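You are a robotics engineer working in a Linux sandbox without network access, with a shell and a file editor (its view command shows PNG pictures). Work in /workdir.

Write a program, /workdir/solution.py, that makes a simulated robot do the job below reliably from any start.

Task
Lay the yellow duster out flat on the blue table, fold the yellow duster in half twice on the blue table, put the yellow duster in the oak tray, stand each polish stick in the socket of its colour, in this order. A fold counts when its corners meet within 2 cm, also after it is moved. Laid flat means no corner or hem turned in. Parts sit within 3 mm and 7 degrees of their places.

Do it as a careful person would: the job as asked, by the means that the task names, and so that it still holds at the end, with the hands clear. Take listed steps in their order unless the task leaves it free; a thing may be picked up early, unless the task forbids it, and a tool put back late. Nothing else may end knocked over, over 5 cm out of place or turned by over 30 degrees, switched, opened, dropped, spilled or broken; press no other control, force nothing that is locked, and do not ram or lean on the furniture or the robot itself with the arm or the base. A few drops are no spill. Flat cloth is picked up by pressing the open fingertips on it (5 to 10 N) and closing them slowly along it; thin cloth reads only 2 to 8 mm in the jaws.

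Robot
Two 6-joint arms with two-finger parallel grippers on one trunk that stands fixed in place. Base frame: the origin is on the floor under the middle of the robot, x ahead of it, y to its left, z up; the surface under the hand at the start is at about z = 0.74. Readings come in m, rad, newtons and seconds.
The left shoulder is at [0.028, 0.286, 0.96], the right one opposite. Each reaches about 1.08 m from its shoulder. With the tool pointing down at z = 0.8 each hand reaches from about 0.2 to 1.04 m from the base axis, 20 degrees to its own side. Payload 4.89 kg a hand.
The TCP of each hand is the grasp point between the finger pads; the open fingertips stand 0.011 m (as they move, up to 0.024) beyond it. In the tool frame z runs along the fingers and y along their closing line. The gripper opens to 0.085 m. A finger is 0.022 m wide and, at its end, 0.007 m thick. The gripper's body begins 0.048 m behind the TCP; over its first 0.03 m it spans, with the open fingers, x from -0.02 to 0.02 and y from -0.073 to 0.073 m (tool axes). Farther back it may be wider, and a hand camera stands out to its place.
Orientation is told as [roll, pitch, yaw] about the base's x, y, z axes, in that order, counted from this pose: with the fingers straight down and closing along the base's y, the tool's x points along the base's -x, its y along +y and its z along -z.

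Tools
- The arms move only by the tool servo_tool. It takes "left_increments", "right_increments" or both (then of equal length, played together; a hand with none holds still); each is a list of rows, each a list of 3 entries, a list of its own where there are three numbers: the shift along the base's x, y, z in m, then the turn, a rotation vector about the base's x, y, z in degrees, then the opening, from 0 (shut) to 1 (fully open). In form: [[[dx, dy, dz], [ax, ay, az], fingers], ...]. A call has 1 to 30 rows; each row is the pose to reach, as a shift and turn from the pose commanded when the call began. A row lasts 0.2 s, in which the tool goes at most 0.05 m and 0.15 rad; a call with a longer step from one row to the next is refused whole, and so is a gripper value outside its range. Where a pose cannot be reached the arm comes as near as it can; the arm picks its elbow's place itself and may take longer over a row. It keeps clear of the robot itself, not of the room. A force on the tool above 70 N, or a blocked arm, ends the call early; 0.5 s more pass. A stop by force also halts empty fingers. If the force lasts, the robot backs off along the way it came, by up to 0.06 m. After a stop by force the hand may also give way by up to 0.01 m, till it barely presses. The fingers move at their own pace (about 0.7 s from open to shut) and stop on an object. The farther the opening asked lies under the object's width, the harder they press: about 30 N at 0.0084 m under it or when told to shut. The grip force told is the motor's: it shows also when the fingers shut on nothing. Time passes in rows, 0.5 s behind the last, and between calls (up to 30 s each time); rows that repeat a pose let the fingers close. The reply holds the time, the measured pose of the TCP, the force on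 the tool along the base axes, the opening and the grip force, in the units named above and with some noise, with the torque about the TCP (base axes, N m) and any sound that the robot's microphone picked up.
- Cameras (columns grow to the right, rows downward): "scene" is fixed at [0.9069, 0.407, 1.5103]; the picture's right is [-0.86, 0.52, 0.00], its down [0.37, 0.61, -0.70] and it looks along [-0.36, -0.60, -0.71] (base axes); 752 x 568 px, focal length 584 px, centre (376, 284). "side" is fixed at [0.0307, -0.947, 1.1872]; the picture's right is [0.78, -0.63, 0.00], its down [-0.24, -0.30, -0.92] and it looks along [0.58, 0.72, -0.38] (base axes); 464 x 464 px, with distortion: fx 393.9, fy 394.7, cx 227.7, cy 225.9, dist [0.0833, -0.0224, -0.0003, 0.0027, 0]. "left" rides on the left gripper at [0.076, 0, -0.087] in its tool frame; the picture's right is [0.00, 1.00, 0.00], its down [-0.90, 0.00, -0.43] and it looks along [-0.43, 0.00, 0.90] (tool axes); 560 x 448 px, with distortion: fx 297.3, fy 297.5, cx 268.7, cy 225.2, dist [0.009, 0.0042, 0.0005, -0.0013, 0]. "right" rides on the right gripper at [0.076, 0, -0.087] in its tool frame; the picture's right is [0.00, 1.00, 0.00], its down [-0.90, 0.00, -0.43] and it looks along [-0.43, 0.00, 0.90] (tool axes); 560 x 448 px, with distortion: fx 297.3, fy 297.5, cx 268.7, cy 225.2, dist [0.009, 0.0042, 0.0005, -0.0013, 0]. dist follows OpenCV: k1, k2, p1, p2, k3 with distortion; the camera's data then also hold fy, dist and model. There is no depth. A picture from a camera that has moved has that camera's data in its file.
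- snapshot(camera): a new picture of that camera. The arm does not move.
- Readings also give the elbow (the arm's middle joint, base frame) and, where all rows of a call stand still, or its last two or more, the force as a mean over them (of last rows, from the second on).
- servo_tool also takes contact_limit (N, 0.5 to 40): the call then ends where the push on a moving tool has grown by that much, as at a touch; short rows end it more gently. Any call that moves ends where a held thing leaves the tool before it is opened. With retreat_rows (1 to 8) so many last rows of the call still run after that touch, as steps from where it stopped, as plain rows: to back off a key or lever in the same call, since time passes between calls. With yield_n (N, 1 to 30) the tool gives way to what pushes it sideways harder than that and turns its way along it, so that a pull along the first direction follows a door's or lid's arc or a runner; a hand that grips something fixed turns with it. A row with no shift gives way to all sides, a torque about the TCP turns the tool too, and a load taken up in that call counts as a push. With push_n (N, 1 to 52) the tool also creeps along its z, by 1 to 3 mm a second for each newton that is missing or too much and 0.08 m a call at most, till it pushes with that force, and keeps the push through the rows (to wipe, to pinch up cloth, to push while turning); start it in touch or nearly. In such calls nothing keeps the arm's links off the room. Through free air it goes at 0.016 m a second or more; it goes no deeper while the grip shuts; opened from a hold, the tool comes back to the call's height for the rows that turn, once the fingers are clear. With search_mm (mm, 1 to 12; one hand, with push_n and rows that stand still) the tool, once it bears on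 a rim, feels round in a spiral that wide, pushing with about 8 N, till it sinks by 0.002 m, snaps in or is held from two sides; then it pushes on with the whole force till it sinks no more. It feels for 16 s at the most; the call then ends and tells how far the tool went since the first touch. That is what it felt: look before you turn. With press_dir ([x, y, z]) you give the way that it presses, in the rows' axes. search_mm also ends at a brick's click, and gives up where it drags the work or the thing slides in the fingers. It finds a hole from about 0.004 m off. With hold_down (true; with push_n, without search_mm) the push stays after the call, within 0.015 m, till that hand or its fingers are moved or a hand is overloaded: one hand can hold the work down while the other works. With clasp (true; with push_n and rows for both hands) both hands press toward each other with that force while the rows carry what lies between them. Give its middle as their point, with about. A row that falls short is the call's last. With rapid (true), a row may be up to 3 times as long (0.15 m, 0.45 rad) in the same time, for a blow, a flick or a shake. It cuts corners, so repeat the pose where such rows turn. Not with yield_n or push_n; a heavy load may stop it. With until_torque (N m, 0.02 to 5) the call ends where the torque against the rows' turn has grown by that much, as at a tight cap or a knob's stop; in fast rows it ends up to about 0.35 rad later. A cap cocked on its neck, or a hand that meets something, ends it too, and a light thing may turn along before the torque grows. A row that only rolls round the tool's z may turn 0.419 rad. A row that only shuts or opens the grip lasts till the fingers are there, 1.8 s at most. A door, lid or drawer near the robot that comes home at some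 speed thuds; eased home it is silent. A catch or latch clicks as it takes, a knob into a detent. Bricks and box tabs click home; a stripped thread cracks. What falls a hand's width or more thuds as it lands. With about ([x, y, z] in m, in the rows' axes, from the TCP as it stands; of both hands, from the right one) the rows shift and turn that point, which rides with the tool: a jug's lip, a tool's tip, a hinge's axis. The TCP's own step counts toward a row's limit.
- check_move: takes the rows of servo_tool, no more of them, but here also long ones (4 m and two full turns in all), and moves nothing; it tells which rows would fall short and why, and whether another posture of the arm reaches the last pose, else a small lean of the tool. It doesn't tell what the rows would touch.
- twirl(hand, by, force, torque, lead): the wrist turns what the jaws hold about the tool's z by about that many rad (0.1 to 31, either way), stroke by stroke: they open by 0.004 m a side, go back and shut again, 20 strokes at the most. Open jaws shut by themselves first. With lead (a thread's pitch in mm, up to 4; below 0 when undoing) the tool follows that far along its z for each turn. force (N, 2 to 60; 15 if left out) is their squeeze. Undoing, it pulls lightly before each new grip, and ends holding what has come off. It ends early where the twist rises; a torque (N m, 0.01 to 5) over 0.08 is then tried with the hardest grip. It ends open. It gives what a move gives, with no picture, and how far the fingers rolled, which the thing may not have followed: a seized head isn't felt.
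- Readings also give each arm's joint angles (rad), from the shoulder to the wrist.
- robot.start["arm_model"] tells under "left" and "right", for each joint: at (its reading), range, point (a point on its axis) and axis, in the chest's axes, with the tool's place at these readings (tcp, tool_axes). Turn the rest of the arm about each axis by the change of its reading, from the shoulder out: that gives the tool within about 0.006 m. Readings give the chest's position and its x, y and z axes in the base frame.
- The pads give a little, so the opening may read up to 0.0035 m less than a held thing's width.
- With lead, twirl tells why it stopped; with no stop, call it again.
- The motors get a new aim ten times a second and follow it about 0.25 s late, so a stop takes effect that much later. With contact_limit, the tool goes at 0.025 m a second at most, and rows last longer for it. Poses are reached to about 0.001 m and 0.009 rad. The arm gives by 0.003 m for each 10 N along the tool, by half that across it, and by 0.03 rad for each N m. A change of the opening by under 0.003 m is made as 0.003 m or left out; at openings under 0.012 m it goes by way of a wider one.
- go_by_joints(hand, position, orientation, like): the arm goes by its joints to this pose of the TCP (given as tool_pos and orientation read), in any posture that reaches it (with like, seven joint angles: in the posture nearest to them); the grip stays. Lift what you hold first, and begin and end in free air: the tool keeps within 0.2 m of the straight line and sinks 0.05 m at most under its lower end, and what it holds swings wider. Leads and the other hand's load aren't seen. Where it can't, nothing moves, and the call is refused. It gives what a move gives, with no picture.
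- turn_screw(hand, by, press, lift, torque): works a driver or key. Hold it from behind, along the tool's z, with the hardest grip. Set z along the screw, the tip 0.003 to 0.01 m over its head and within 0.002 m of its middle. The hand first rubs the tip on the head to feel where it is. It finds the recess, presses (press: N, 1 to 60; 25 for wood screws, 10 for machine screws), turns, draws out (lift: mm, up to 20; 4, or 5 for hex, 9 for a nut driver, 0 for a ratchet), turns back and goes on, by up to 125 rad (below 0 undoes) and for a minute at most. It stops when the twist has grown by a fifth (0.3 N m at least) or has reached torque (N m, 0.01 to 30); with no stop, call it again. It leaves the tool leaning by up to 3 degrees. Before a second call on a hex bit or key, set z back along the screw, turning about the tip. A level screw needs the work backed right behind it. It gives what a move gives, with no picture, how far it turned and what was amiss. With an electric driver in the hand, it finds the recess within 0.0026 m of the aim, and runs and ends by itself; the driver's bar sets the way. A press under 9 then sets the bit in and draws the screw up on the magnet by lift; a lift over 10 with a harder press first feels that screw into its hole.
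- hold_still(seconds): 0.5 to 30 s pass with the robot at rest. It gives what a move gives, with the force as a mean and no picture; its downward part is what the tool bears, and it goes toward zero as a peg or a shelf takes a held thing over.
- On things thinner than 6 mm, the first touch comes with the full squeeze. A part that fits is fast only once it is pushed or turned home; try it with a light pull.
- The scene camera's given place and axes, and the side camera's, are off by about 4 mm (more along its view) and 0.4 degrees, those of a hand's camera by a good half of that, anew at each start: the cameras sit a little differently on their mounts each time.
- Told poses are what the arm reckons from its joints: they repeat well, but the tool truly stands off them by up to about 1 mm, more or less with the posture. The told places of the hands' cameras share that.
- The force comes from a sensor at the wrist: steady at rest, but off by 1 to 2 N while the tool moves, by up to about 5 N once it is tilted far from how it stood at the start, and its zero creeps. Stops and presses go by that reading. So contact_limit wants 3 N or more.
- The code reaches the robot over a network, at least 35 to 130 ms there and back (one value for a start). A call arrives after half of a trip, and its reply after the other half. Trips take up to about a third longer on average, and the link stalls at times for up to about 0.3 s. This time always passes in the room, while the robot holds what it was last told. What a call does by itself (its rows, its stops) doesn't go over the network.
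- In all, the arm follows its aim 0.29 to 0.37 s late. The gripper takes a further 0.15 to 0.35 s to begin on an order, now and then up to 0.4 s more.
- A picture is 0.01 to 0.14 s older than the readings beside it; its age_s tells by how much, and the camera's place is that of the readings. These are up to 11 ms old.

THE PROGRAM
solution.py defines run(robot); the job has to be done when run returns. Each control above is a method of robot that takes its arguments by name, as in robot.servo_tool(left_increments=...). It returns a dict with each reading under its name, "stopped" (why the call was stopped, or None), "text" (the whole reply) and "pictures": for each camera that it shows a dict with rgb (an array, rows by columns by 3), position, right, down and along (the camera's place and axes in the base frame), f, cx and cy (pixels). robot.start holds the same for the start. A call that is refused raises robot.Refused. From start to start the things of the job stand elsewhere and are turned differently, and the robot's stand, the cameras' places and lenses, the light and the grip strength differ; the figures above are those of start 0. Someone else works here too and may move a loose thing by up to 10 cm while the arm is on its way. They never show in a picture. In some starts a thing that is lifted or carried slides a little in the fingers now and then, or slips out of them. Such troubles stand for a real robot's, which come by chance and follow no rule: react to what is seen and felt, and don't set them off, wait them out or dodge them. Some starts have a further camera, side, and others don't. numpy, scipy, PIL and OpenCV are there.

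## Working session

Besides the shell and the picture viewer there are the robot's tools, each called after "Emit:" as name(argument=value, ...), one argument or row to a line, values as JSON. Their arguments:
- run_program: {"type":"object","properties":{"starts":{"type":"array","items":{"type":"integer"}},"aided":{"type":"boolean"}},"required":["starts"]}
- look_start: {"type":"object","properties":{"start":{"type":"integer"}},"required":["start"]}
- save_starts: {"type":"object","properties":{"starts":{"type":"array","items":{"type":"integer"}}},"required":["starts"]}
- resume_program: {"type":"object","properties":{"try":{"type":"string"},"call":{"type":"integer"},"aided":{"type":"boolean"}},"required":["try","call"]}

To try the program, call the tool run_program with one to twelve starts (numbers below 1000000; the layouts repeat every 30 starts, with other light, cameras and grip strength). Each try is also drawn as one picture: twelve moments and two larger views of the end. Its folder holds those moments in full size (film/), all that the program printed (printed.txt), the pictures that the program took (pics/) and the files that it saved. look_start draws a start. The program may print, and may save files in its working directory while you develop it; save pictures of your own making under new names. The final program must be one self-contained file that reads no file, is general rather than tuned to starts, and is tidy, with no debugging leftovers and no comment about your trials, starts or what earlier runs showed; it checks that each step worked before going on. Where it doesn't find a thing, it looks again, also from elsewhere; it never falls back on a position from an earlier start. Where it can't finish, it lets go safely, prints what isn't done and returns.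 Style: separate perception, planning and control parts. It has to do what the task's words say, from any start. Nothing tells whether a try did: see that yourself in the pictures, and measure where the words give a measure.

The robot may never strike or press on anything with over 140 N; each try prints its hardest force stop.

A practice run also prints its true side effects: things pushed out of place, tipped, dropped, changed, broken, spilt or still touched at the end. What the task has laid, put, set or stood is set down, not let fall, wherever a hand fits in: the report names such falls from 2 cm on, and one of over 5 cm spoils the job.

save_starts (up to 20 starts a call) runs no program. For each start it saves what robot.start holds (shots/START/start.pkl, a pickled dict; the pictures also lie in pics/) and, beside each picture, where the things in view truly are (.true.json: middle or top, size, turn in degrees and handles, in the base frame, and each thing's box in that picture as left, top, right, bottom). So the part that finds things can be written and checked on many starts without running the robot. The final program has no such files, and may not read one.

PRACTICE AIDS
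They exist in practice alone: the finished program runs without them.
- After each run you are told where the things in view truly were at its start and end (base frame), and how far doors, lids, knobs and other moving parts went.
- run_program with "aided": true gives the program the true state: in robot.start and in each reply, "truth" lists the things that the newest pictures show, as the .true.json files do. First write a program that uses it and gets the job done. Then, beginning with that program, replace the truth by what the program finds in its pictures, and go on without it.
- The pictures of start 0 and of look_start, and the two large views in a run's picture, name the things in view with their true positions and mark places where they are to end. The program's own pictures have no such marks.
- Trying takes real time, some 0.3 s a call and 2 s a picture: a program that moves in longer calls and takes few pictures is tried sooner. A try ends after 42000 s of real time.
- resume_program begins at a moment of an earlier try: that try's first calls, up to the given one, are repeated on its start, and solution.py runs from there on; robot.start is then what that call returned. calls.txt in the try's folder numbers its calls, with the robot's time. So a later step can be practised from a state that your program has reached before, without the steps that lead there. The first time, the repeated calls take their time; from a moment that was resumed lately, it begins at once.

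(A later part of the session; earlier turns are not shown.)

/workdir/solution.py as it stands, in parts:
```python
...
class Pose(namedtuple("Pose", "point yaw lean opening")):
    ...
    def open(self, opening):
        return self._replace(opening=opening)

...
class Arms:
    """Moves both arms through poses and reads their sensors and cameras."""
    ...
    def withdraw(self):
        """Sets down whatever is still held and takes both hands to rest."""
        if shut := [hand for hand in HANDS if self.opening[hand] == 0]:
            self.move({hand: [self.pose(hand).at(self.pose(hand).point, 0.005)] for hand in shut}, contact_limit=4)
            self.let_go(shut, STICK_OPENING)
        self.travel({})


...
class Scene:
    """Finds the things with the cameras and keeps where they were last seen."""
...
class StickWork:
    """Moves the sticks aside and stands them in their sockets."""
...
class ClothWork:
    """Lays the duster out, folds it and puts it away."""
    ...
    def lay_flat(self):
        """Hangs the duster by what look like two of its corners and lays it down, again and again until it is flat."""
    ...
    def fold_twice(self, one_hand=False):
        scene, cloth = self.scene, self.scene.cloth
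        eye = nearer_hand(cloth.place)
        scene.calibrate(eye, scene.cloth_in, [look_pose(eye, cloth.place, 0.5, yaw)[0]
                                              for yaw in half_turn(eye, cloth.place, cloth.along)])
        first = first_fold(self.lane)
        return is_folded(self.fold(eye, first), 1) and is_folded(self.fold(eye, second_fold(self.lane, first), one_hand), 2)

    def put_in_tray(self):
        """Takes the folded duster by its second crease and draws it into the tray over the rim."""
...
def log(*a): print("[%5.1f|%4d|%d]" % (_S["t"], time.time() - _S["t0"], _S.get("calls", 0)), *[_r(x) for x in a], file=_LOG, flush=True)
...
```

```bash
cd /workdir && cat src/b_percep.py
```

```text
# ---------------------------------------------------------------------------------------------
# Perception
# ---------------------------------------------------------------------------------------------

Stick = namedtuple("Stick", "place axis fit")                   # axis is None while it stands upright
Socket = namedtuple("Socket", "place fit filled")
Tip = namedtuple("Tip", "index place angle sides bluntness merit")


class Tray(namedtuple("Tray", "place along")):
    def border(self, margin=0.0):
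        return box(self.place, self.along, TRAY_SIDE + 2 * margin, TRAY_SIDE + 2 * margin)


class Stand(namedtuple("Stand", "place along sockets")):
    def border(self, margin=0.0):
        return box(self.place, self.along, 4 * SOCKET_PITCH + 2 * margin, SOCKET_PITCH + 2 * margin)

    def moved_to(self, colour, place):
        """The stand shifted so that the socket of this colour is at the place."""
        shift = place - self.sockets[colour]
        return Stand(self.place + shift, self.along, {name: socket + shift for name, socket in self.sockets.items()})


class Grid:
    """A square raster on the table; rows run along x and columns along y."""

    def __init__(self, centre, half, step):
        self.start, self.step = np.asarray(centre, float) - half, step
        ticks = np.arange(round(2 * half / step)) * step
        self.places = np.stack(np.meshgrid(ticks, ticks, indexing="ij"), -1) + self.start

    def fill(self, polygon):
        mask = np.zeros(self.places.shape[:2], np.uint8)
        cv2.fillPoly(mask, [np.int32(np.round((polygon - self.start) / self.step))[:, ::-1].copy()], 1)
        return mask > 0

    def borders(self, mask):
        """Outlines of the mask's patches, the largest first."""
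        found = cv2.findContours(np.uint8(mask), cv2.RETR_EXTERNAL, cv2.CHAIN_APPROX_NONE)[0]
        return [c[:, 0, ::-1] * self.step + self.start for c in sorted(found, key=cv2.contourArea, reverse=True)]


def disc(radius):
    return cv2.getStructuringElement(cv2.MORPH_ELLIPSE, (2 * radius + 1, 2 * radius + 1))


def opened(mask, radius):
    return cv2.morphologyEx(np.uint8(mask), cv2.MORPH_OPEN, disc(radius)) > 0


def closed(mask, radius):
    return cv2.morphologyEx(np.uint8(mask), cv2.MORPH_CLOSE, disc(radius)) > 0


def grown(mask, radius):
    return cv2.dilate(np.uint8(mask), disc(radius)) > 0


class View:
    """One picture, its camera model and its colour masks.

    offset corrects the camera's told place along the picture's right and down;
    fingers says that it is a hand camera, whose lower corners show the gripper.
    """

    def __init__(self, picture, offset=(0.0, 0.0), fingers=False):
        u, _, vt = np.linalg.svd(np.array([picture["right"], picture["down"], picture["along"]], float))
        self.axes = u @ vt
        self.origin = np.array(picture["position"], float) + np.array(offset) @ self.axes[:2]
        f, cx, cy = picture["f"], picture["cx"], picture["cy"]
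        self.matrix = np.array([[f, 0, cx], [0, picture.get("fy", f), cy], [0, 0, 1]], float)
        self.distortion = np.array(picture.get("dist", np.zeros(5)), float)
        rows, columns = np.indices(picture["rgb"].shape[:2])
        gripper = ((rows > cy + 0.11 * f) & (abs(columns - cx) > 0.27 * f)) | (rows > cy + 0.6 * f)
        self.clear = np.pad(~(gripper & fingers)[2:-2, 2:-2], 2)
        rgb = cv2.GaussianBlur(np.float32(picture["rgb"]), (0, 0), 0.8) + 4
        self.pallor = rgb.min(-1)
        self.shade = np.log(np.float32(picture["rgb"][..., :2]).sum(-1) + 8)
        self.masks = {colour: mask & self.clear for colour, mask in self.sort_colours(rgb).items()}

    @staticmethod
    def sort_colours(rgb):
        """Masks by colour; pale ones are judged against the table's own blue, which carries the colour cast."""
        r, g, b = np.moveaxis(rgb, -1, 0)
        table = (b > 1.06 * r) & (b > g) & (b > 45)
        usual = np.median(rgb[table], 0) if table.sum() > 500 else np.array([115.0, 128.0, 147.0])
        warmth = np.log(r / b * usual[2] / usual[0])
        blueness = np.where(table, b + g - 2 * r, usual[2] + usual[1] - 2 * usual[0])
        small = cv2.resize(np.uint8(np.clip(blueness, 0, 255)), None, fx=0.25, fy=0.25, interpolation=cv2.INTER_AREA)
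        nearby = cv2.resize(cv2.medianBlur(small, 41), r.shape[::-1])
        red = (r > 1.28 * g) & (g - b < 0.3 * (r - b)) & (r > 45)
        green = (g > 1.08 * r) & (g > 1.15 * b) & (g > 25)
        warm = (warmth > 0.56) & (r > 40) & ~red & ~green
        return {"table": table, "red": red, "green": green, "warm": warm,
                "blue": table & (blueness - nearby > 32) & (g * usual[0] > 1.05 * r * usual[1]),
                "white": (warmth > 0.17) & ~warm & (r > 0.95 * b) & (r < 1.2 * g) & (g > 0.68 * usual[1]) & ~green,
                "yellow": warm & (g > 0.72 * r) & (g - b > 0.72 * (r - b)) & (b < 0.62 * g)}

    def project(self, points):
        c = (np.asarray(points, float) - self.origin) @ self.axes.T
        x, y = (c[..., i] / np.maximum(c[..., 2], 1e-3) for i in (0, 1))
        k1, k2, p1, p2, k3 = self.distortion
        rr = np.minimum(x * x + y * y, 2.5)
        gain = 1 + rr * (k1 + rr * (k2 + rr * k3))
        bent = np.stack([x * gain + 2 * p1 * x * y + p2 * (rr + 2 * x * x),
                         y * gain + 2 * p2 * x * y + p1 * (rr + 2 * y * y)], -1)
        return bent * np.diag(self.matrix)[:2] + self.matrix[:2, 2]

    def place_of(self, pixel, height):
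        """Where the pixel's ray is this high over the table."""
        x, y = cv2.undistortPoints(np.float64(pixel).reshape(1, 1, 2), self.matrix, self.distortion).ravel()
        ray = np.array([x, y, 1]) @ self.axes
        return (self.origin + ray * (TABLE_Z + height - self.origin[2]) / min(ray[2], -1e-3))[:2]

    def slant(self, place):
        """How far the line of sight to a place runs sideways for each metre that it falls."""
        return (place - self.origin[:2]) / (self.origin[2] - TABLE_Z)

    def on_grid(self, image, grid, height):
        """An image of this view laid onto the grid, for things at this height."""
        points = np.dstack([grid.places, np.full(grid.places.shape[:2], TABLE_Z + height)])
        pixels = np.float32(np.clip(self.project(points), -10, 5000))
        return cv2.remap(np.float32(image), pixels[..., 0], pixels[..., 1], cv2.INTER_LINEAR)

    def from_above(self, mask, grid, height=0.0):
        return self.on_grid(mask, grid, height) > 0.5

    def silhouette(self, points):
        """The mask of the pixels that a convex body covers."""
        hull = cv2.convexHull(np.int32(np.clip(np.round(self.project(points)), -5000, 5000)))
        return cv2.fillConvexPoly(np.zeros(self.clear.shape, np.uint8), hull, 1) > 0


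def camera_offset(views, places):
    """The error of a hand camera's place, from where two of its views put the same thing."""
    shifts = [view.axes[:2, :2] + np.outer(view.axes[:2, 2], view.slant(place)) for view, place in zip(views, places)]
    return np.linalg.solve((shifts[0] - shifts[1]).T, places[1] - places[0])


# Table, tray, stand and sticks

def find_table(views):
    """The rectangle of the blue top, as far as the views show it."""
    grid = Grid((0.8, 0.0), 1.2, 0.005)
    borders = grid.borders(np.any([opened(view.from_above(view.masks["table"], grid), 5) for view in views], 0))
    if not borders or area_of(borders[0]) < 0.05:
        return None
    top, limits = grid.fill(borders[0]), []
    for lines in (top.T, top):
        lines = lines[lines.sum(1) > 20]
        limits.append((np.percentile(lines.argmax(1), 15), len(top) - 1 - np.percentile(lines[:, ::-1].argmax(1), 15)))
    low, high = np.array(limits).T * grid.step + grid.start
    return box((low + high) / 2, AHEAD, *(high - low))


def find_tray(view, table):
    """The wooden square on the table, or None if the view does not show all of it."""
    grid = Grid(table.mean(0), 0.7, 0.002)
    warm, pale, yellow = (view.from_above(view.masks[name], grid, TRAY_HEIGHT) & grid.fill(table)
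                          for name in ("warm", "white", "yellow"))
    for wood in (warm, warm | opened(pale, 4)):         # in strong light parts of it are nearly white
        for patch in filter(lambda border: area_of(border) > 0.04, grid.borders(closed(wood, 1))):
            for border in grid.borders(opened(grid.fill(patch), 18)):
                centre, size, angle = cv2.minAreaRect(np.float32(border))
                square = max(abs(np.array(size) - TRAY_SIDE)) < 0.018 and area_of(border) > 0.88 * size[0] * size[1]
                if square and yellow[grid.fill(border)].mean() < 0.7:
                    return Tray(np.array(centre, float), toward(wrap(np.radians(angle), np.pi / 2)))
    return None


RIM = np.array([toward(angle) for angle in np.arange(20) * np.pi / 10])


def upright_cylinder(place, radius, low, high):
    return np.array([above(place + radius * spoke, height) for height in (low, high) for spoke in RIM])


def standing_stick(place, floor=0.0):
    return upright_cylinder(place, STICK_RADIUS, floor, floor + STICK_LENGTH)


def socket_ring(place, margin=0.0):
    return upright_cylinder(place, SOCKET_RADIUS + margin, SOCKET_FLOOR, SOCKET_TOP)


def filled_socket(place):
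    return np.vstack([socket_ring(place), standing_stick(place, SOCKET_FLOOR)])


def lying_stick(pose):
    """pose holds the place of its middle and the heading of its axis, as an arc at its end."""
    axis = toward(pose[2] / STICK_LENGTH)
    return np.array([above(pose[:2] + axis * end + across(axis) * STICK_RADIUS * x, STICK_RADIUS * (1 + y))
                     for end in (-STICK_LENGTH / 2, STICK_LENGTH / 2) for x, y in RIM])


def overlap(view, patch, points):
    """Shared over joint area of a convex patch of pixels and the outline of a convex body."""
    body = cv2.convexHull(np.float32(view.project(points)))
    shared = cv2.intersectConvexConvex(patch, body)[0]
    return shared / (cv2.contourArea(patch) + cv2.contourArea(body) - shared)


def fit_body(view, patch, shape, guess):
    """The parameters with which a shape covers the patch best, and how well it does."""
    simplex = np.vstack([guess, guess + 0.004 * np.eye(len(guess))])
    best = minimize(lambda p: -overlap(view, patch, shape(p)), guess, method="Nelder-Mead",
                    options={"initial_simplex": simplex, "xatol": 2e-4, "fatol": 2e-3, "maxfev": 80})
    return best.x, -best.fun


def stands_out(view, patch):
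    """Whether a patch is clearly paler than what is round it."""
    inside = cv2.fillConvexPoly(np.zeros(view.clear.shape, np.uint8), np.int32(patch), 1) > 0
    return np.percentile(view.pallor[inside], 85) > 1.2 * np.median(view.pallor[grown(inside, 6) & ~grown(inside, 2)])


def colour_patches(view, colour, table, within=True):
    """Convex patches of a colour that are wholly in view, over the table, and of a stick's or socket's size."""
    cut_off = grown(~view.clear, 1)
    masks = [opened(view.masks[colour] & within, 1 + (colour == "white"))]
    if colour == "white" and masks[0].any():            # glare can make grey things pale, but less so than white ones
        masks += [opened(masks[0] & (view.shade > level), 1) for level in np.log([200, 260, 320, 380, 440])]
    for border in (b for mask in masks for b in cv2.findContours(np.uint8(mask), cv2.RETR_EXTERNAL, cv2.CHAIN_APPROX_NONE)[0]):
        patch = cv2.convexHull(np.float32(border))
        moments = cv2.moments(patch)
        if moments["m00"] < 40 or cut_off[border[:, 0, 1], border[:, 0, 0]].any():
            continue
        middle = np.array([moments["m10"], moments["m01"]]) / moments["m00"]
        place = view.place_of(middle, 0.03)
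        size = moments["m00"] * (norm(above(place, 0.03) - view.origin) / view.matrix[0, 0]) ** 2
        if depth_in(table, place) > -0.01 and 3e-4 < size < 5e-3 and (colour != "white" or stands_out(view, patch)):
            yield patch, middle


def shows_stick_top(view, colour, place):
    """Whether the top of a stick is seen over the socket at this place, about as light as the socket's rim."""
    grid = Grid(place, 0.022, 0.001)
    radii, height = norm(grid.places - place), SOCKET_FLOOR + STICK_LENGTH
    rim = np.median(view.on_grid(view.shade, grid, SOCKET_TOP)[abs(radii - SOCKET_RADIUS + 0.0025) < 0.001])
    top = view.from_above(view.masks[colour], grid, height) & (view.on_grid(view.shade, grid, height) > rim - 0.25)
    return top[radii < 0.75 * STICK_RADIUS].mean() > 0.85


def socket_candidates(view, colour, table):
    found = []
    for patch, middle in colour_patches(view, colour, table):
        place, fit = fit_body(view, patch, filled_socket, view.place_of(middle, 0.03))
        if fit > 0.8 and shows_stick_top(view, colour, place):
            found.append(Socket(place, fit, True))
        else:
            found.append(Socket(*fit_body(view, patch, socket_ring, view.place_of(middle, 0.018)), False))
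    return [socket for socket in found if socket.fit > 0.65]


def find_socket(view, colour, table):
    """The socket of this colour, empty or with its stick; or None."""
    good = [socket for socket in socket_candidates(view, colour, table) if socket.fit > 0.8]
    return max(good, key=lambda socket: socket.fit, default=None)


def find_stand(view, table):
    """The row of four empty sockets; a single unclear one is told from the other three if it lies between them."""
    slots = (np.arange(4) - 1.5) * SOCKET_PITCH
    found = {colour: socket_candidates(view, colour, table) for colour in COLOURS}
    best, best_score = None, 2.0
    for first, last in permutations(COLOURS, 2):
        for a, b in product(found[first], found[last]):
            if abs(norm(b.place - a.place) - 3 * SOCKET_PITCH) > 0.01:
                continue
            for inner in permutations(set(COLOURS) - {first, last}):
                order, along = (first, *inner, last), unit(b.place - a.place)
                expected = (a.place + b.place) / 2 + np.outer(slots, along)
                near = [[s for s in found[colour] if norm(s.place - place) < 0.008] for colour, place in zip(order, expected)]
                seen = [(slot, max(sockets, key=lambda s: s.fit)) for slot, sockets in zip(slots, near) if sockets]
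                score = sum(socket.fit for _, socket in seen)
                if score > best_score:
                    middle = np.average([socket.place - slot * along for slot, socket in seen], 0,
                                        [socket.fit ** 8 for _, socket in seen])
                    best, best_score = Stand(middle, along, dict(zip(order, middle + np.outer(slots, along)))), score
    return best


def find_stick(view, colour, table, stand):
    """The stick of this colour, upright or lying, anywhere but on the stand; None if it is not seen well.

    From a slant the two ways of lying look much alike, and upright is preferred the more.
    """
    found = []
    for patch, middle in colour_patches(view, colour, table, ~view.silhouette(socket_ring(stand.sockets[colour], 0.004))):
        place, fit = fit_body(view, patch, standing_stick, view.place_of(middle, STICK_LENGTH / 2))
        level = np.array([view.place_of(pixel, STICK_RADIUS) for pixel in patch[:, 0]])
        guess = np.r_[view.place_of(middle, STICK_RADIUS), heading(fit_line(level)[1]) * STICK_LENGTH]
        pose, lying_fit = fit_body(view, patch, lying_stick, guess)
        if lying_fit > fit + 0.05 + 0.15 * norm(view.slant(place)):
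            found.append(Stick(pose[:2], toward(pose[2] / STICK_LENGTH), lying_fit))
        else:
            found.append(Stick(place, None, fit))
    good = [stick for stick in found if stick.fit > 0.72 and depth_in(stand.border(), stick.place) < 0]
    return max(good, key=lambda stick: stick.fit, default=None)


# The duster

class Outline:
    """The duster's outline on the table, counter-clockwise in even steps."""

    STEP = 0.002

    def __init__(self, border, view, height):
        if cv2.contourArea(np.float32(border), True) < 0:
            border = border[::-1]
        border = sum(np.roll(border, k, 0) for k in range(-2, 3)) / 5
        ring = np.vstack([border, border[:1]])
        run = np.r_[0, np.cumsum(norm(np.diff(ring, axis=0)))]
        self.points = np.stack([np.interp(np.arange(0, run[-1], self.STEP), run, ring[:, i]) for i in (0, 1)], 1)
        self.area = area_of(self.points)
        self.cover = self.area / CLOTH_SIDE ** 2
        centre, size, angle = cv2.minAreaRect(np.float32(self.points))
        self.place = np.array(centre, float)
        self.length, self.width = max(size), min(size)
        self.along = toward(np.radians(angle) + (size[0] < size[1]) * np.pi / 2)
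        self.grid = Grid(self.place, 0.3, 0.001)
        inside = self.grid.fill(self.points)
        self.whole = view.from_above(view.clear, self.grid, height)[grown(inside, 4)].all()
        self.depths = cv2.distanceTransform(np.uint8(inside), cv2.DIST_L2, 5) * self.grid.step
        self.inner = self.depths > 0.004
        shade, weight = view.on_grid(view.shade, self.grid, height), np.float32(self.inner)
        fine, coarse = (cv2.GaussianBlur(shade * weight, (0, 0), blur) / (cv2.GaussianBlur(weight, (0, 0), blur) + 1e-4)
                        for blur in (1.5, 6))
        self.wrinkles = abs(fine - coarse)
        self.tips = self.find_tips()

    def depth(self, places):
        """How far these places lie inside the outline."""
        cells = np.clip(np.int32(np.round((places - self.grid.start) / self.grid.step)), 0, len(self.depths) - 1)
        return self.depths[cells[..., 0], cells[..., 1]]

    def roughness(self, a, b, reach):
        """How wrinkled the cloth looks near the line from a to b; smooth cloth gives less than 1."""
        near = gap_to_segment(self.grid.places[self.inner][::7], a, b) < reach
        return self.wrinkles[self.inner][::7][near].mean() / 0.013 if near.any() else 3.0

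    def stretch(self, first, last):
        """The points from one index on to another."""
        return self.points[(first + np.arange((last - first) % len(self.points) + 1)) % len(self.points)]

    def tip_at(self, index):
        """The bend of the outline at an index; merit tells how much it looks like one of the duster's own corners."""
        ahead = fit_line(self.stretch(index + 3, index + 14))
        behind = fit_line(self.stretch(index - 14, index - 3)[::-1])
        angle = (heading(behind[1]) - heading(ahead[1])) % (2 * np.pi)
        bluntness = norm(self.points - crossing(ahead, behind)).min()
        place = self.points[index]
        doubt = self.roughness(place, place, 0.06) * np.exp(2 * abs(angle - np.pi / 2)) * (1 + (bluntness / 0.006) ** 2)
        return Tip(index, place, angle, (ahead[1], behind[1]), bluntness, 1 / (1 + 0.7 * doubt))

    def find_tips(self):
        onward, before = np.roll(self.points, -7, 0) - self.points, self.points - np.roll(self.points, 7, 0)
        bend = wrap(heading(onward.T) - heading(before.T))
        peak = np.all([bend >= np.roll(bend, k) for k in range(-9, 10)], 0)
        return [self.tip_at(index) for index in np.flatnonzero(peak & (bend > 0.45))]

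    def bow(self, first, last):
        """How far the outline between two indices leaves the straight line."""
        points = self.stretch(first, last)
        return gap_to_segment(points, points[0], points[-1]).max()

    def hem_end(self, tip, sense):
        """Where the straight hem ends that leaves a tip counter-clockwise (sense 1) or clockwise (-1)."""
        steps = 10
        while steps * self.STEP < CLOTH_SIDE and self.bow(*(tip.index, tip.index + sense * steps)[::sense]) < 0.008:
            steps += 2
        return self.tip_at((tip.index + sense * (steps - 4)) % len(self.points))

    def corners(self):
        """The bends that stand out farthest toward the corners of the bounding rectangle, counter-clockwise."""
        diagonals = [toward(heading(self.along) + np.pi / 4 + k * np.pi / 2) for k in range(4)]
        return [self.tip_at(int(np.argmax(self.points @ diagonal))) for diagonal in diagonals]

    def frame(self):
        """The corners, counter-clockwise, in which the straight lines along the four sides cross."""
        ends = [corner.index for corner in self.corners()]
        sides = [self.stretch(first, last) for first, last in zip(ends, np.roll(ends, -1))]
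        lines = [fit_line(side[len(side) // 8:len(side) - len(side) // 8]) for side in sides]
        return np.array([crossing(lines[k - 1], lines[k]) for k in range(4)])

    def edge_point(self, place, outward):
        """Where the line from a place inside the outline leaves it."""
        offsets = self.points - place
        return place + outward * (offsets[abs(offsets @ across(outward)) < 0.012] @ outward).max()


def find_cloth(view, table, tray, height=0.003):
    """The outline of the largest yellow patch; off the wood its pale and shaded parts count too."""
    coarse = Grid(table.mean(0), 0.75, 0.005)
    patches = coarse.borders(opened(view.from_above(view.masks["yellow"], coarse, height), 1))
    patches = [p for p in patches if area_of(p) > 0.003 and depth_in(table, p.mean(0)) > -0.05]
    if not patches:
        return None
    grid = Grid(patches[0].mean(0), 0.33, 0.001)
    yellow = closed(opened(view.from_above(view.masks["yellow"], grid, height), 2), 4)
    off_wood = grid.fill(table - 0.008 * np.sign(table - table.mean(0))) & ~grid.fill(tray.border(0.02))
    cloth = opened(yellow | (view.from_above(view.masks["warm"], grid, height) & off_wood), 1)
    border = max(grid.borders(cloth), key=lambda b: (grid.fill(b) & yellow).sum())
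    return Outline(border, view, height)


def lies_flat(outline):
    """Whether the outline is the full square, with no hem and no corner turned in."""
    frame = outline.frame()
    sides, diagonals = norm(frame - np.roll(frame, 1, 0)), norm(frame[:2] - frame[2:])
    return (outline.cover > 0.94 and sides.min() > CLOTH_SIDE - 0.012 and abs(diagonals[0] - diagonals[1]) < 0.012
            and all(norm(outline.points - corner).min() < 0.0105 for corner in frame))


def is_folded(outline, times):
    """Whether the outline is that of the duster folded in half so many times, its layers edge on edge."""
    length, width = CLOTH_SIDE / times, CLOTH_SIDE / 2
    return (-0.012 < outline.length - length < 0.0095 and -0.007 < outline.width - width < 0.008
            and outline.area > 0.943 * outline.length * outline.width)
```

```bash
cd /workdir && cat > dev/entry.py <<'EOF'
def entry(robot):
    arms = Arms(robot); scene = Scene(arms); sticks = StickWork(arms, scene); cw = ClothWork(arms, scene, sticks)
    try:
        for k in range(2):
            cw.lay_flat(); log("FLAT"); ok = cw.fold_twice()
            if k == 0: log("AGAIN", ok)
        log("TRAY", ok and cw.put_in_tray())
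    except Trouble as t: log("TROUBLE", t)
    arms.withdraw()
EOF
python3 dev/build.py dev && cat dev/build.py && python3 -c "import ast;ast.parse(open('solution.py').read())"
```

```text
1857 lines
import sys,glob
mode=sys.argv[1]; dev=mode!='final'; out=''
for f in sorted(glob.glob('/workdir/src/*.py')):
    if f.endswith('z_dev.py') and not dev: continue
    out+=''.join(l for l in open(f) if dev or not l.rstrip().endswith('#dbg'))
if mode=='log':
    old='exec(open("/workdir/dev/entry.py").read(), ns); ns["entry"](_Robot(robot))'; assert old in out
    out=out.replace(old,'_run(_Robot(robot))').replace('    sys.path.insert(0, "/workdir/dev"); ns = dict(globals())\n','')
open('/workdir/solution.py','w').write(out); compile(out,'solution.py','exec'); print(len(out.splitlines()),'lines')
```

Emit:
run_program(
  starts=[62,69,26,28,29,31,34,35,36,37,38,40],
  aided=true,
)

```text
start 62: the program ran to its end; ended at 1547 s after 532 calls; force stops 0; side effects: none; picture: runs/036_start62/film.png
truly, at the start (base frame, m): yellow duster middle [0.718, 0.658, 0.768], its own corners [[0.714, 0.7, 0.741], [0.79, 0.6, 0.741], [0.66, 0.626, 0.78], [0.701, 0.708, 0.741]], 22% lying open; blue table top [0.848, 0.345, 0.74], turned -90.0 degrees; duster tray top [0.645, 0.072, 0.745], turned -81.0 degrees; red polish stick middle [0.971, 0.662, 0.77], turned -11.0 degrees; white polish stick middle [0.807, 0.353, 0.77], turned 119.0 degrees; green polish stick middle [0.879, 0.485, 0.77], turned -137.0 degrees; blue polish stick middle [0.76, 0.722, 0.77], turned 41.0 degrees; oak tray middle [0.645, 0.072, 0.754], turned -81.0 degrees
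truly, at the end (base frame, m): yellow duster middle [0.761, 0.418, 0.743], its own corners [[0.624, 0.483, 0.745], [0.608, 0.3, 0.741], [0.866, 0.279, 0.741], [0.873, 0.45, 0.745]], 73% lying open; blue table top [0.848, 0.345, 0.74], turned -90.0 degrees; duster tray top [0.645, 0.072, 0.745], turned -81.0 degrees; red polish stick middle [0.877, 0.755, 0.77], turned -11.0 degrees; white polish stick middle [0.721, -0.105, 0.77], turned 121.0 degrees; green polish stick middle [0.577, 0.775, 0.77], turned -137.0 degrees; blue polish stick middle [0.8, 0.834, 0.77], turned 37.0 degrees

start 69: the program ran to its end; ended at 1119 s after 405 calls; force stops 0; side effects: none; picture: runs/036_start69/film.png
truly, at the start (base frame, m): yellow duster middle [0.514, 0.476, 0.758], its own corners [[0.536, 0.554, 0.754], [0.572, 0.415, 0.741], [0.406, 0.351, 0.741], [0.458, 0.565, 0.741]], 41% lying open; blue table top [0.698, 0.195, 0.74], turned -90.0 degrees; duster tray top [0.509, -0.141, 0.745], turned -100.0 degrees; red polish stick middle [0.852, 0.6, 0.77], turned 2.0 degrees; white polish stick middle [0.744, 0.233, 0.77], turned -39.0 degrees; green polish stick middle [0.81, 0.359, 0.77], turned -38.0 degrees; blue polish stick middle [0.791, 0.465, 0.77], turned -89.0 degrees; oak tray middle [0.509, -0.141, 0.754], turned -100.0 degrees; polish stick stand middle [0.688, -0.095, 0.754], turned -90.0 degrees
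truly, at the end (base frame, m): yellow duster middle [0.531, -0.126, 0.756], its own corners [[0.526, -0.039, 0.746], [0.505, -0.071, 0.751], [0.545, -0.039, 0.784], [0.542, -0.035, 0.783]], 26% lying open; blue table top [0.698, 0.195, 0.74], turned -90.0 degrees; duster tray top [0.509, -0.141, 0.745], turned -100.0 degrees; red polish stick middle [0.852, 0.6, 0.77], turned 2.0 degrees; white polish stick middle [0.798, -0.09, 0.77], turned -40.0 degrees; green polish stick middle [0.899, 0.55, 0.77], turned -37.0 degrees; blue polish stick middle [0.78, 0.55, 0.77], turned -89.0 degrees; lantern plinth middle [0.618, -0.59, 0.808], turned -90.0 degrees

start 26: the program ran to its end; ended at 861 s after 324 calls; force stops 0; side effects: none; picture: runs/036_start26/film.png
truly, at the start (base frame, m): yellow duster middle [0.529, 0.141, 0.762], its own corners [[0.578, 0.195, 0.741], [0.581, 0.065, 0.741], [0.497, 0.146, 0.799], [0.495, 0.211, 0.741]], 28% lying open; blue table top [0.748, -0.155, 0.74], turned -90.0 degrees; duster tray top [0.561, -0.339, 0.745], turned -97.0 degrees; red polish stick middle [0.69, -0.042, 0.77], turned -3.0 degrees; white polish stick middle [0.805, 0.134, 0.77], turned 132.0 degrees; green polish stick middle [0.972, -0.088, 0.77], turned 178.0 degrees; blue polish stick middle [0.76, 0.004, 0.77], turned 15.0 degrees; oak tray middle [0.561, -0.339, 0.754], turned -97.0 degrees
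truly, at the end (base frame, m): yellow duster middle [0.636, 0.024, 0.746], its own corners [[0.597, -0.078, 0.741], [0.58, -0.058, 0.741], [0.539, 0.045, 0.741], [0.532, 0.021, 0.744]], 32% lying open; blue table top [0.748, -0.155, 0.74], turned -90.0 degrees; duster tray top [0.561, -0.339, 0.745], turned -97.0 degrees; red polish stick middle [0.941, -0.305, 0.77], turned -3.0 degrees; white polish stick middle [0.518, 0.335, 0.77], turned 132.0 degrees; green polish stick middle [0.601, -0.525, 0.77], turned 178.0 degrees; blue polish stick middle [0.859, -0.305, 0.77], turned 15.0 degrees; oak tray middle [0.561, -0.339, 0.754], turned -97.0 degrees

start 28: the program ran to its end; ended at 723 s after 272 calls; force stops 0; side effects: none; picture: runs/036_start28/film.png
truly, at the start (base frame, m): yellow duster middle [0.633, 0.122, 0.758], its own corners [[0.694, 0.174, 0.741], [0.7, 0.04, 0.741], [0.572, 0.111, 0.781], [0.598, 0.17, 0.741]], 34% lying open; blue table top [0.848, -0.155, 0.74], turned -90.0 degrees; duster tray top [0.636, -0.372, 0.745], turned -89.0 degrees; red polish stick middle [0.863, 0.199, 0.77], turned 41.0 degrees; white polish stick middle [0.746, -0.032, 0.77], turned -109.0 degrees; green polish stick middle [0.81, 0.312, 0.77], turned 68.0 degrees; blue polish stick middle [0.97, -0.09, 0.77], turned -96.0 degrees; oak tray middle [0.636, -0.372, 0.754], turned -89.0 degrees; polish stick stand middle [0.838, -0.445, 0.754], turned -90.0 degrees
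truly, at the end (base frame, m): yellow duster middle [0.705, -0.011, 0.744], its own corners [[0.637, -0.076, 0.746], [0.648, -0.089, 0.745], [0.639, -0.082, 0.741], [0.636, -0.077, 0.742]], 27% lying open; blue table top [0.848, -0.155, 0.74], turned -90.0 degrees; duster tray top [0.636, -0.372, 0.745], turned -89.0 degrees; red polish stick middle [0.901, 0.32, 0.77], turned 41.0 degrees; white polish stick middle [0.722, -0.56, 0.77], turned -109.0 degrees; green polish stick middle [0.81, 0.312, 0.77], turned 68.0 degrees; blue polish stick middle [0.98, -0.32, 0.77], turned -96.0 degrees; oak tray middle [0.636, -0.372, 0.754], turned -89.0 degrees

start 29: the program ran to its end; ended at 943 s after 357 calls; force stops 0; side effects: none; picture: runs/036_start29/film.png
truly, at the start (base frame, m): yellow duster middle [0.541, 0.213, 0.761], its own corners [[0.607, 0.247, 0.741], [0.56, 0.114, 0.741], [0.497, 0.223, 0.783], [0.532, 0.286, 0.741]], 31% lying open; blue table top [0.698, -0.005, 0.74], turned -90.0 degrees; duster tray top [0.506, -0.329, 0.745], turned -104.0 degrees; red polish stick middle [0.901, 0.128, 0.77], turned 175.0 degrees; white polish stick middle [0.737, 0.235, 0.77], turned 159.0 degrees; green polish stick middle [0.557, 0.377, 0.77], turned -45.0 degrees; blue polish stick middle [0.759, 0.4, 0.77], turned 103.0 degrees; oak tray middle [0.506, -0.329, 0.754], turned -104.0 degrees; polish stick stand middle [0.688, -0.295, 0.754], turned -90.0 degrees
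truly, at the end (base frame, m): yellow duster middle [0.614, 0.033, 0.744], its own corners [[0.542, -0.028, 0.742], [0.542, -0.035, 0.746], [0.555, -0.046, 0.741], [0.547, -0.03, 0.741]], 29% lying open; blue table top [0.698, -0.005, 0.74], turned -90.0 degrees; duster tray top [0.506, -0.329, 0.745], turned -104.0 degrees; red polish stick middle [0.909, 0.364, 0.77], turned 171.0 degrees; white polish stick middle [0.69, 0.364, 0.77], turned 159.0 degrees; green polish stick middle [0.43, 0.385, 0.77], turned -39.0 degrees; blue polish stick middle [0.759, 0.4, 0.77], turned 103.0 degrees; oak tray middle [0.506, -0.329, 0.754], turned -104.0 degrees

start 31: the program ran to its end; ended at 889 s after 325 calls; force stops 0; side effects: none; picture: runs/036_start31/film.png
truly, at the start (base frame, m): yellow duster middle [0.486, 0.228, 0.758], its own corners [[0.535, 0.279, 0.741], [0.532, 0.141, 0.741], [0.447, 0.233, 0.782], [0.448, 0.306, 0.741]], 35% lying open; blue table top [0.648, -0.055, 0.74], turned -90.0 degrees; duster tray top [0.465, -0.325, 0.745], turned -95.0 degrees; red polish stick middle [0.619, 0.07, 0.77], turned -119.0 degrees; white polish stick middle [0.634, 0.365, 0.77], turned -109.0 degrees; green polish stick middle [0.709, 0.196, 0.77], turned -141.0 degrees; blue polish stick middle [0.727, 0.38, 0.77], turned 157.0 degrees; oak tray middle [0.465, -0.325, 0.754], turned -95.0 degrees; polish stick stand middle [0.638, -0.345, 0.754], turned -90.0 degrees
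truly, at the end (base frame, m): yellow duster middle [0.689, 0.041, 0.745], its own corners [[0.549, -0.097, 0.744], [0.57, 0.186, 0.748], [0.735, 0.159, 0.741], [0.771, -0.089, 0.741]], 78% lying open; blue table top [0.648, -0.055, 0.74], turned -90.0 degrees; duster tray top [0.465, -0.325, 0.745], turned -95.0 degrees; red polish stick middle [0.757, -0.305, 0.77], turned -119.0 degrees; white polish stick middle [0.634, 0.365, 0.77], turned -109.0 degrees; green polish stick middle [0.797, 0.334, 0.77], turned -142.0 degrees; blue polish stick middle [0.727, 0.38, 0.77], turned 157.0 degrees; oak tray middle [0.465, -0.325, 0.754], turned -95.0 degrees; polish stick stand middle [0.638, -0.345, 0.754], turned -90.0 degrees

start 34: the program ran to its end; ended at 1107 s after 412 calls; force stops 0; side effects: none; picture: runs/036_start34/film.png
truly, at the start (base frame, m): yellow duster middle [0.487, 0.126, 0.759], its own corners [[0.518, 0.197, 0.741], [0.55, 0.06, 0.741], [0.439, 0.122, 0.789], [0.442, 0.207, 0.741]], 31% lying open; blue table top [0.698, -0.155, 0.74], turned -90.0 degrees; duster tray top [0.5, -0.491, 0.745], turned -81.0 degrees; red polish stick middle [0.719, -0.041, 0.77], turned -43.0 degrees; white polish stick middle [0.745, 0.276, 0.77], turned -23.0 degrees; green polish stick middle [0.696, 0.097, 0.77], turned -79.0 degrees; blue polish stick middle [0.638, 0.259, 0.77], turned 176.0 degrees; polish stick stand middle [0.688, -0.445, 0.754], turned -90.0 degrees; oak tray middle [0.5, -0.491, 0.754], turned -81.0 degrees
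truly, at the end (base frame, m): yellow duster middle [0.612, 0.0, 0.747], its own corners [[0.531, -0.055, 0.744], [0.53, -0.044, 0.744], [0.539, -0.062, 0.745], [0.54, -0.065, 0.743]], 25% lying open; blue table top [0.698, -0.155, 0.74], turned -90.0 degrees; duster tray top [0.5, -0.491, 0.745], turned -81.0 degrees; red polish stick middle [0.799, -0.325, 0.77], turned -42.0 degrees; white polish stick middle [0.738, 0.315, 0.77], turned -23.0 degrees; green polish stick middle [0.458, 0.336, 0.77], turned -79.0 degrees; blue polish stick middle [0.559, 0.315, 0.77], turned 175.0 degrees; oak tray middle [0.5, -0.491, 0.754], turned -81.0 degrees; polish stick stand middle [0.688, -0.445, 0.754], turned -90.0 degrees

start 35: the program ran to its end; ended at 1006 s after 376 calls; force stops 0; side effects: none; picture: runs/036_start35/film.png
truly, at the start (base frame, m): yellow duster middle [0.537, 0.13, 0.758], its own corners [[0.579, 0.188, 0.741], [0.606, 0.058, 0.741], [0.482, 0.131, 0.776], [0.515, 0.191, 0.741]], 34% lying open; blue table top [0.748, -0.155, 0.74], turned -90.0 degrees; duster tray top [0.555, -0.433, 0.745], turned -83.0 degrees; red polish stick middle [0.665, -0.054, 0.77], turned -151.0 degrees; white polish stick middle [0.772, 0.211, 0.77], turned 158.0 degrees; green polish stick middle [0.854, 0.129, 0.77], turned -165.0 degrees; blue polish stick middle [0.743, 0.005, 0.77], turned -5.0 degrees; oak tray middle [0.555, -0.433, 0.754], turned -83.0 degrees; polish stick stand middle [0.738, -0.445, 0.754], turned -90.0 degrees
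truly, at the end (base frame, m): yellow duster middle [0.663, -0.006, 0.744], its own corners [[0.595, -0.073, 0.743], [0.597, -0.074, 0.744], [0.604, -0.085, 0.744], [0.6, -0.072, 0.741]], 28% lying open; blue table top [0.748, -0.155, 0.74], turned -90.0 degrees; duster tray top [0.555, -0.433, 0.745], turned -83.0 degrees; red polish stick middle [0.941, -0.325, 0.77], turned -151.0 degrees; white polish stick middle [0.558, 0.315, 0.77], turned 157.0 degrees; green polish stick middle [0.86, 0.315, 0.77], turned -166.0 degrees; blue polish stick middle [0.859, -0.325, 0.77], turned -5.0 degrees; oak tray middle [0.555, -0.433, 0.754], turned -83.0 degrees

start 36: the program ran to its end; ended at 962 s after 351 calls; force stops 0; side effects: none; picture: runs/036_start36/film.png
truly, at the start (base frame, m): yellow duster middle [0.568, 0.043, 0.756], its own corners [[0.621, 0.098, 0.741], [0.632, -0.036, 0.741], [0.514, 0.046, 0.778], [0.523, 0.112, 0.741]], 36% lying open; blue table top [0.748, -0.255, 0.74], turned -90.0 degrees; duster tray top [0.546, -0.589, 0.745], turned -83.0 degrees; red polish stick middle [0.815, 0.075, 0.77], turned 67.0 degrees; white polish stick middle [0.733, -0.11, 0.77], turned 145.0 degrees; green polish stick middle [0.815, 0.161, 0.77], turned -101.0 degrees; blue polish stick middle [0.854, -0.148, 0.77], turned -138.0 degrees; oak tray middle [0.546, -0.589, 0.754], turned -83.0 degrees; polish stick stand middle [0.738, -0.545, 0.754], turned -90.0 degrees
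truly, at the end (base frame, m): yellow duster middle [0.646, -0.069, 0.744], its own corners [[0.577, -0.14, 0.744], [0.578, -0.133, 0.743], [0.577, -0.135, 0.741], [0.598, -0.145, 0.75]], 28% lying open; blue table top [0.748, -0.255, 0.74], turned -90.0 degrees; duster tray top [0.546, -0.589, 0.745], turned -83.0 degrees; red polish stick middle [0.477, 0.275, 0.77], turned 67.0 degrees; white polish stick middle [0.62, -0.385, 0.77], turned 145.0 degrees; green polish stick middle [0.621, 0.254, 0.77], turned -101.0 degrees; blue polish stick middle [0.86, -0.386, 0.77], turned -139.0 degrees; oak tray middle [0.546, -0.589, 0.754], turned -83.0 degrees

start 37: the program ran to its end; ended at 804 s after 320 calls; force stops 0; side effects: none; picture: runs/036_start37/film.png
truly, at the start (base frame, m): yellow duster middle [0.457, -0.038, 0.758], its own corners [[0.504, 0.024, 0.741], [0.554, -0.11, 0.741], [0.399, -0.036, 0.769], [0.425, 0.025, 0.741]], 37% lying open; blue table top [0.698, -0.255, 0.74], turned -90.0 degrees; duster tray top [0.494, -0.584, 0.745], turned -91.0 degrees; red polish stick middle [0.799, 0.127, 0.77], turned -10.0 degrees; white polish stick middle [0.709, 0.073, 0.77], turned 19.0 degrees; green polish stick middle [0.603, -0.162, 0.77], turned -111.0 degrees; blue polish stick middle [0.788, -0.123, 0.77], turned -132.0 degrees; oak tray middle [0.494, -0.584, 0.754], turned -91.0 degrees; polish stick stand middle [0.688, -0.545, 0.754], turned -90.0 degrees
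truly, at the end (base frame, m): yellow duster middle [0.596, -0.076, 0.744], its own corners [[0.521, -0.144, 0.741], [0.521, -0.139, 0.744], [0.524, -0.141, 0.751], [0.534, -0.144, 0.741]], 27% lying open; blue table top [0.698, -0.255, 0.74], turned -90.0 degrees; duster tray top [0.494, -0.584, 0.745], turned -91.0 degrees; red polish stick middle [0.636, 0.255, 0.77], turned -11.0 degrees; white polish stick middle [0.557, 0.255, 0.77], turned 19.0 degrees; green polish stick middle [0.572, -0.385, 0.77], turned -110.0 degrees; blue polish stick middle [0.813, -0.385, 0.77], turned -132.0 degrees; oak tray middle [0.494, -0.584, 0.754], turned -91.0 degrees; polish stick stand middle [0.688, -0.545, 0.754], turned -90.0 degrees

start 38: the program ran to its end; ended at 1357 s after 507 calls; force stops 0; side effects: none; picture: runs/036_start38/film.png
truly, at the start (base frame, m): yellow duster middle [0.553, 0.042, 0.758], its own corners [[0.574, 0.115, 0.741], [0.627, -0.013, 0.741], [0.491, 0.038, 0.755], [0.489, 0.105, 0.741]], 33% lying open; blue table top [0.698, -0.205, 0.74], turned -90.0 degrees; duster tray top [0.501, -0.458, 0.745], turned -93.0 degrees; red polish stick middle [0.786, 0.289, 0.77], turned -77.0 degrees; white polish stick middle [0.661, 0.022, 0.77], turned -160.0 degrees; green polish stick middle [0.81, 0.171, 0.77], turned -92.0 degrees; blue polish stick middle [0.704, 0.213, 0.77], turned 83.0 degrees; polish stick stand middle [0.688, -0.495, 0.754], turned -90.0 degrees; oak tray middle [0.501, -0.458, 0.754], turned -93.0 degrees
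truly, at the end (base frame, m): yellow duster middle [0.495, -0.469, 0.75], its own corners [[0.436, -0.391, 0.747], [0.435, -0.397, 0.746], [0.411, -0.437, 0.746], [0.439, -0.388, 0.748]], 29% lying open; blue table top [0.698, -0.205, 0.74], turned -90.0 degrees; duster tray top [0.501, -0.458, 0.745], turned -93.0 degrees; red polish stick middle [0.786, 0.289, 0.77], turned -77.0 degrees; white polish stick middle [0.487, 0.304, 0.77], turned -160.0 degrees; green polish stick middle [0.868, 0.305, 0.77], turned -92.0 degrees; blue polish stick middle [0.568, 0.305, 0.77], turned 84.0 degrees; oak tray middle [0.501, -0.458, 0.754], turned -93.0 degrees; polish stick stand middle [0.688, -0.495, 0.754], turned -90.0 degrees

start 40: the program ran to its end; ended at 1136 s after 423 calls; force stops 0; side effects: none; picture: runs/036_start40/film.png
truly, at the start (base frame, m): yellow duster middle [0.633, 0.203, 0.764], its own corners [[0.65, 0.272, 0.741], [0.691, 0.135, 0.741], [0.575, 0.206, 0.778], [0.588, 0.288, 0.744]], 26% lying open; blue table top [0.848, -0.055, 0.74], turned -90.0 degrees; duster tray top [0.652, -0.297, 0.745], turned -81.0 degrees; red polish stick middle [0.805, 0.35, 0.77], turned -160.0 degrees; white polish stick middle [1.008, 0.146, 0.77], turned 67.0 degrees; green polish stick middle [0.831, 0.082, 0.77], turned 168.0 degrees; blue polish stick middle [0.842, 0.143, 0.77], turned -59.0 degrees; oak tray middle [0.652, -0.297, 0.754], turned -81.0 degrees; polish stick stand middle [0.838, -0.345, 0.754], turned -90.0 degrees
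truly, at the end (base frame, m): yellow duster middle [0.655, -0.303, 0.751], its own corners [[0.588, -0.234, 0.753], [0.587, -0.268, 0.755], [0.573, -0.247, 0.746], [0.576, -0.24, 0.746]], 26% lying open; blue table top [0.848, -0.055, 0.74], turned -90.0 degrees; duster tray top [0.652, -0.297, 0.745], turned -81.0 degrees; red polish stick middle [0.805, 0.35, 0.77], turned -160.0 degrees; white polish stick middle [1.001, 0.38, 0.77], turned 67.0 degrees; green polish stick middle [0.721, 0.381, 0.77], turned 169.0 degrees; blue polish stick middle [0.879, 0.379, 0.77], turned -59.0 degrees
```

```bash
cd /workdir && python3 dev/seq.py 036
```

```text
26: 28 B16 50 t 51 B26 88 s 99 i 100 FLAT@277 100 B w2.3/2.3 g5 B w2.0/6.7 l0.9 r4.1 g30 B w3.5/6.7 r6.1 g56 AGAIN False@396 28 B14 33 t 33 B30 40 t 40 B15 67 t 70 B20 71 t 72 B26 90 s 100 i 100 FLAT@762 100 B w2.3/5.5 r2.3 g3 B w3.5/2.3 g135 TRAY False@856
28: 34 t 40 B19 52 t 53 B17 67 t 69 B26 90 s 100 i 100 FLAT@346 100 B w2.4/2.4 g4 B w3.6/4.5 r3.6 g9 AGAIN True@433 27 B12 26 one 47 t 47 B23 90 s 99 i 100 FLAT@633 100 B w2.4/5.1 r2.4 g6 B w3.6/5.7 g17 TRAY False@718
29: 31 B27 55 t 56 B27 87 s 99 i 100 FLAT@249 100 B w2.5/3.2 r2.5 g12 B !slip w46.8/56.5 l3.6 r6.1 g15 AGAIN True@343 28 B12 24 B12 26 B13 26 B13 28 one 48 B22 56 t 62 B26 87 s 100 i 100 t 100 B27 92 s 100 i 100 FLAT@845 100 B w2.5/2.5 g13 B w6.5/6.5 l3.2 g22 TRAY False@938
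31: 35 B23 69 t 66 B 65 B27 89 s 100 i 100 FLAT@253 100 B w2.4/2.4 g9 B w3.6/6.4 g15 AGAIN False@339 27 B12 26 B15 24 B 25 B14 32 t 34 B !slip14 33 B18 57 t 60 B19 68 t 70 B23 81 s 88 t 85 B23 77 t 70 B21 78 TROUBLE the duster could not be laid flat@884
34: 31 B29 42 t 44 B17 63 t 67 B27 89 s 100 i 100 t 100 B27 90 s 100 i 100 FLAT@471 100 B w2.4/2.4 g6 B w3.5/5.3 g16 AGAIN True@562 27 B12 25 B 28 B12 35 t 35 B 33 B 33 B22 37 t 35 B15 60 t 62 B26 88 s 100 i 100 FLAT@1012 100 B w2.4/2.4 g3 B w3.5/5.5 g23 TRAY False@1102
35: 34 B30 52 t 55 B26 91 s 99 i 99 FLAT@288 99 B w2.8/2.8 l2.4 g6 B w6.4/4.3 l4.8 g14 AGAIN True@393 27 B12 24 B15 28 t 30 B12 28 B23 39 t 42 B19 96 s 99 i 99 t 98 B 96 t 96 B26 89 s 99 i 99 FLAT@908 99 B w2.8/2.4 g3 B w4.1/4.3 r4.3 g15 TRAY False@1000
36: 36 B32 47 t 49 B18 65 t 64 B26 88 s 100 i 100 FLAT@343 100 B w2.4/2.4 g5 B w4.6/4.6 r3.5 g13 AGAIN True@436 26 B12 25 B11 26 t 28 B11 40 t 40 B27 51 t 48 B15 53 t 48 B25 87 s 99 i 100 FLAT@856 100 B w4.6/2.4 l2.4 g8 B w3.5/8.8 l3.2 g24 TRAY False@957
37: 37 t 41 B30 47 t 48 B17 66 t 68 B27 90 s 100 i 100 FLAT@341 100 B w4.7/2.5 l2.5 g6 B w4.0/5.1 g8 AGAIN True@427 27 B12 28 B16 28 t 30 B25 42 t 44 B21 87 s 98 i 98 FLAT@712 98 B w2.5/2.5 g7 B w3.2/10.4 g14 TRAY False@799
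38: 33 t 37 B 38 t 40 B15 73 t 75 B23 75 t 76 B22 77 t 79 B23 80 t 87 B22 78 t 76 B22 91 s 99 i 99 FLAT@579 99 B w2.5/2.5 g7 B w3.2/2.5 g113 AGAIN False@666 30 B12 28 t 30 B12 38 t 38 B33 44 B29 43 B28 47 t 48 B25 77 t 78 B23 90 s 98 i 98 t 100 B27 94 s 100 i 100 FLAT@1230 100 B w2.5/2.5 g3 B w4.5/6.0 l3.5 g7 w4.0 g56 TRAY False@1354
40: 26 B35 46 t 45 B 46 B23 72 t 73 B26 89 s 100 i 100 FLAT@367 100 B w2.8/2.8 r2.4 g3 B w3.6/4.8 g8 AGAIN True@465 26 B12 25 one 46 t 45 t 47 B25 38 t 44 t 44 B 42 t 45 B21 74 t 76 B24 78 t 83 t 87 B27 92 s 100 i 100 FLAT@999 100 B w2.8/2.8 l2.4 g4 B w3.6/4.4 r4.4 g9 w4.0 g34 TRAY False@1132
62: 22 28 one 39 B15 50 t 51 B23 78 s 74 t 71 B22 73 t 75 t 75 B23 77 s 72 t 76 B23 89 s 80 s 96 i 97 t 98 B27 94 s 88 s 100 i 100 FLAT@756 100 B w4.0/2.3 l2.3 !short g6 one w2.3 l2.1 g189 AGAIN False@857 34 t 36 B16 34 t 36 t 36 B23 43 one 37 t 37 t 37 one 35 one 27 one 28 one 57 t 63 t 56 B19 75 s 68 t 66 t 60 B20 72 t 74 t 74 B20 73 s 73 TROUBLE the duster could not be laid flat@1543
69: 41 t 54 B21 74 t 68 B18 70 t 75 B26 89 s 100 i 100 FLAT@355 100 B w2.4/2.4 g2 B w4.8/7.6 l3.6 g14 AGAIN True@453 28 B11 24 B12 24 B12 26 B13 25 one 25 t 25 B14 39 t 37 t 42 B14 41 t 45 B 44 t 47 B25 88 s 100 i 100 FLAT@985 100 B w2.4/2.4 g8 B w3.2/4.8 g22 w2.0 g60 TRAY False@1114
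```

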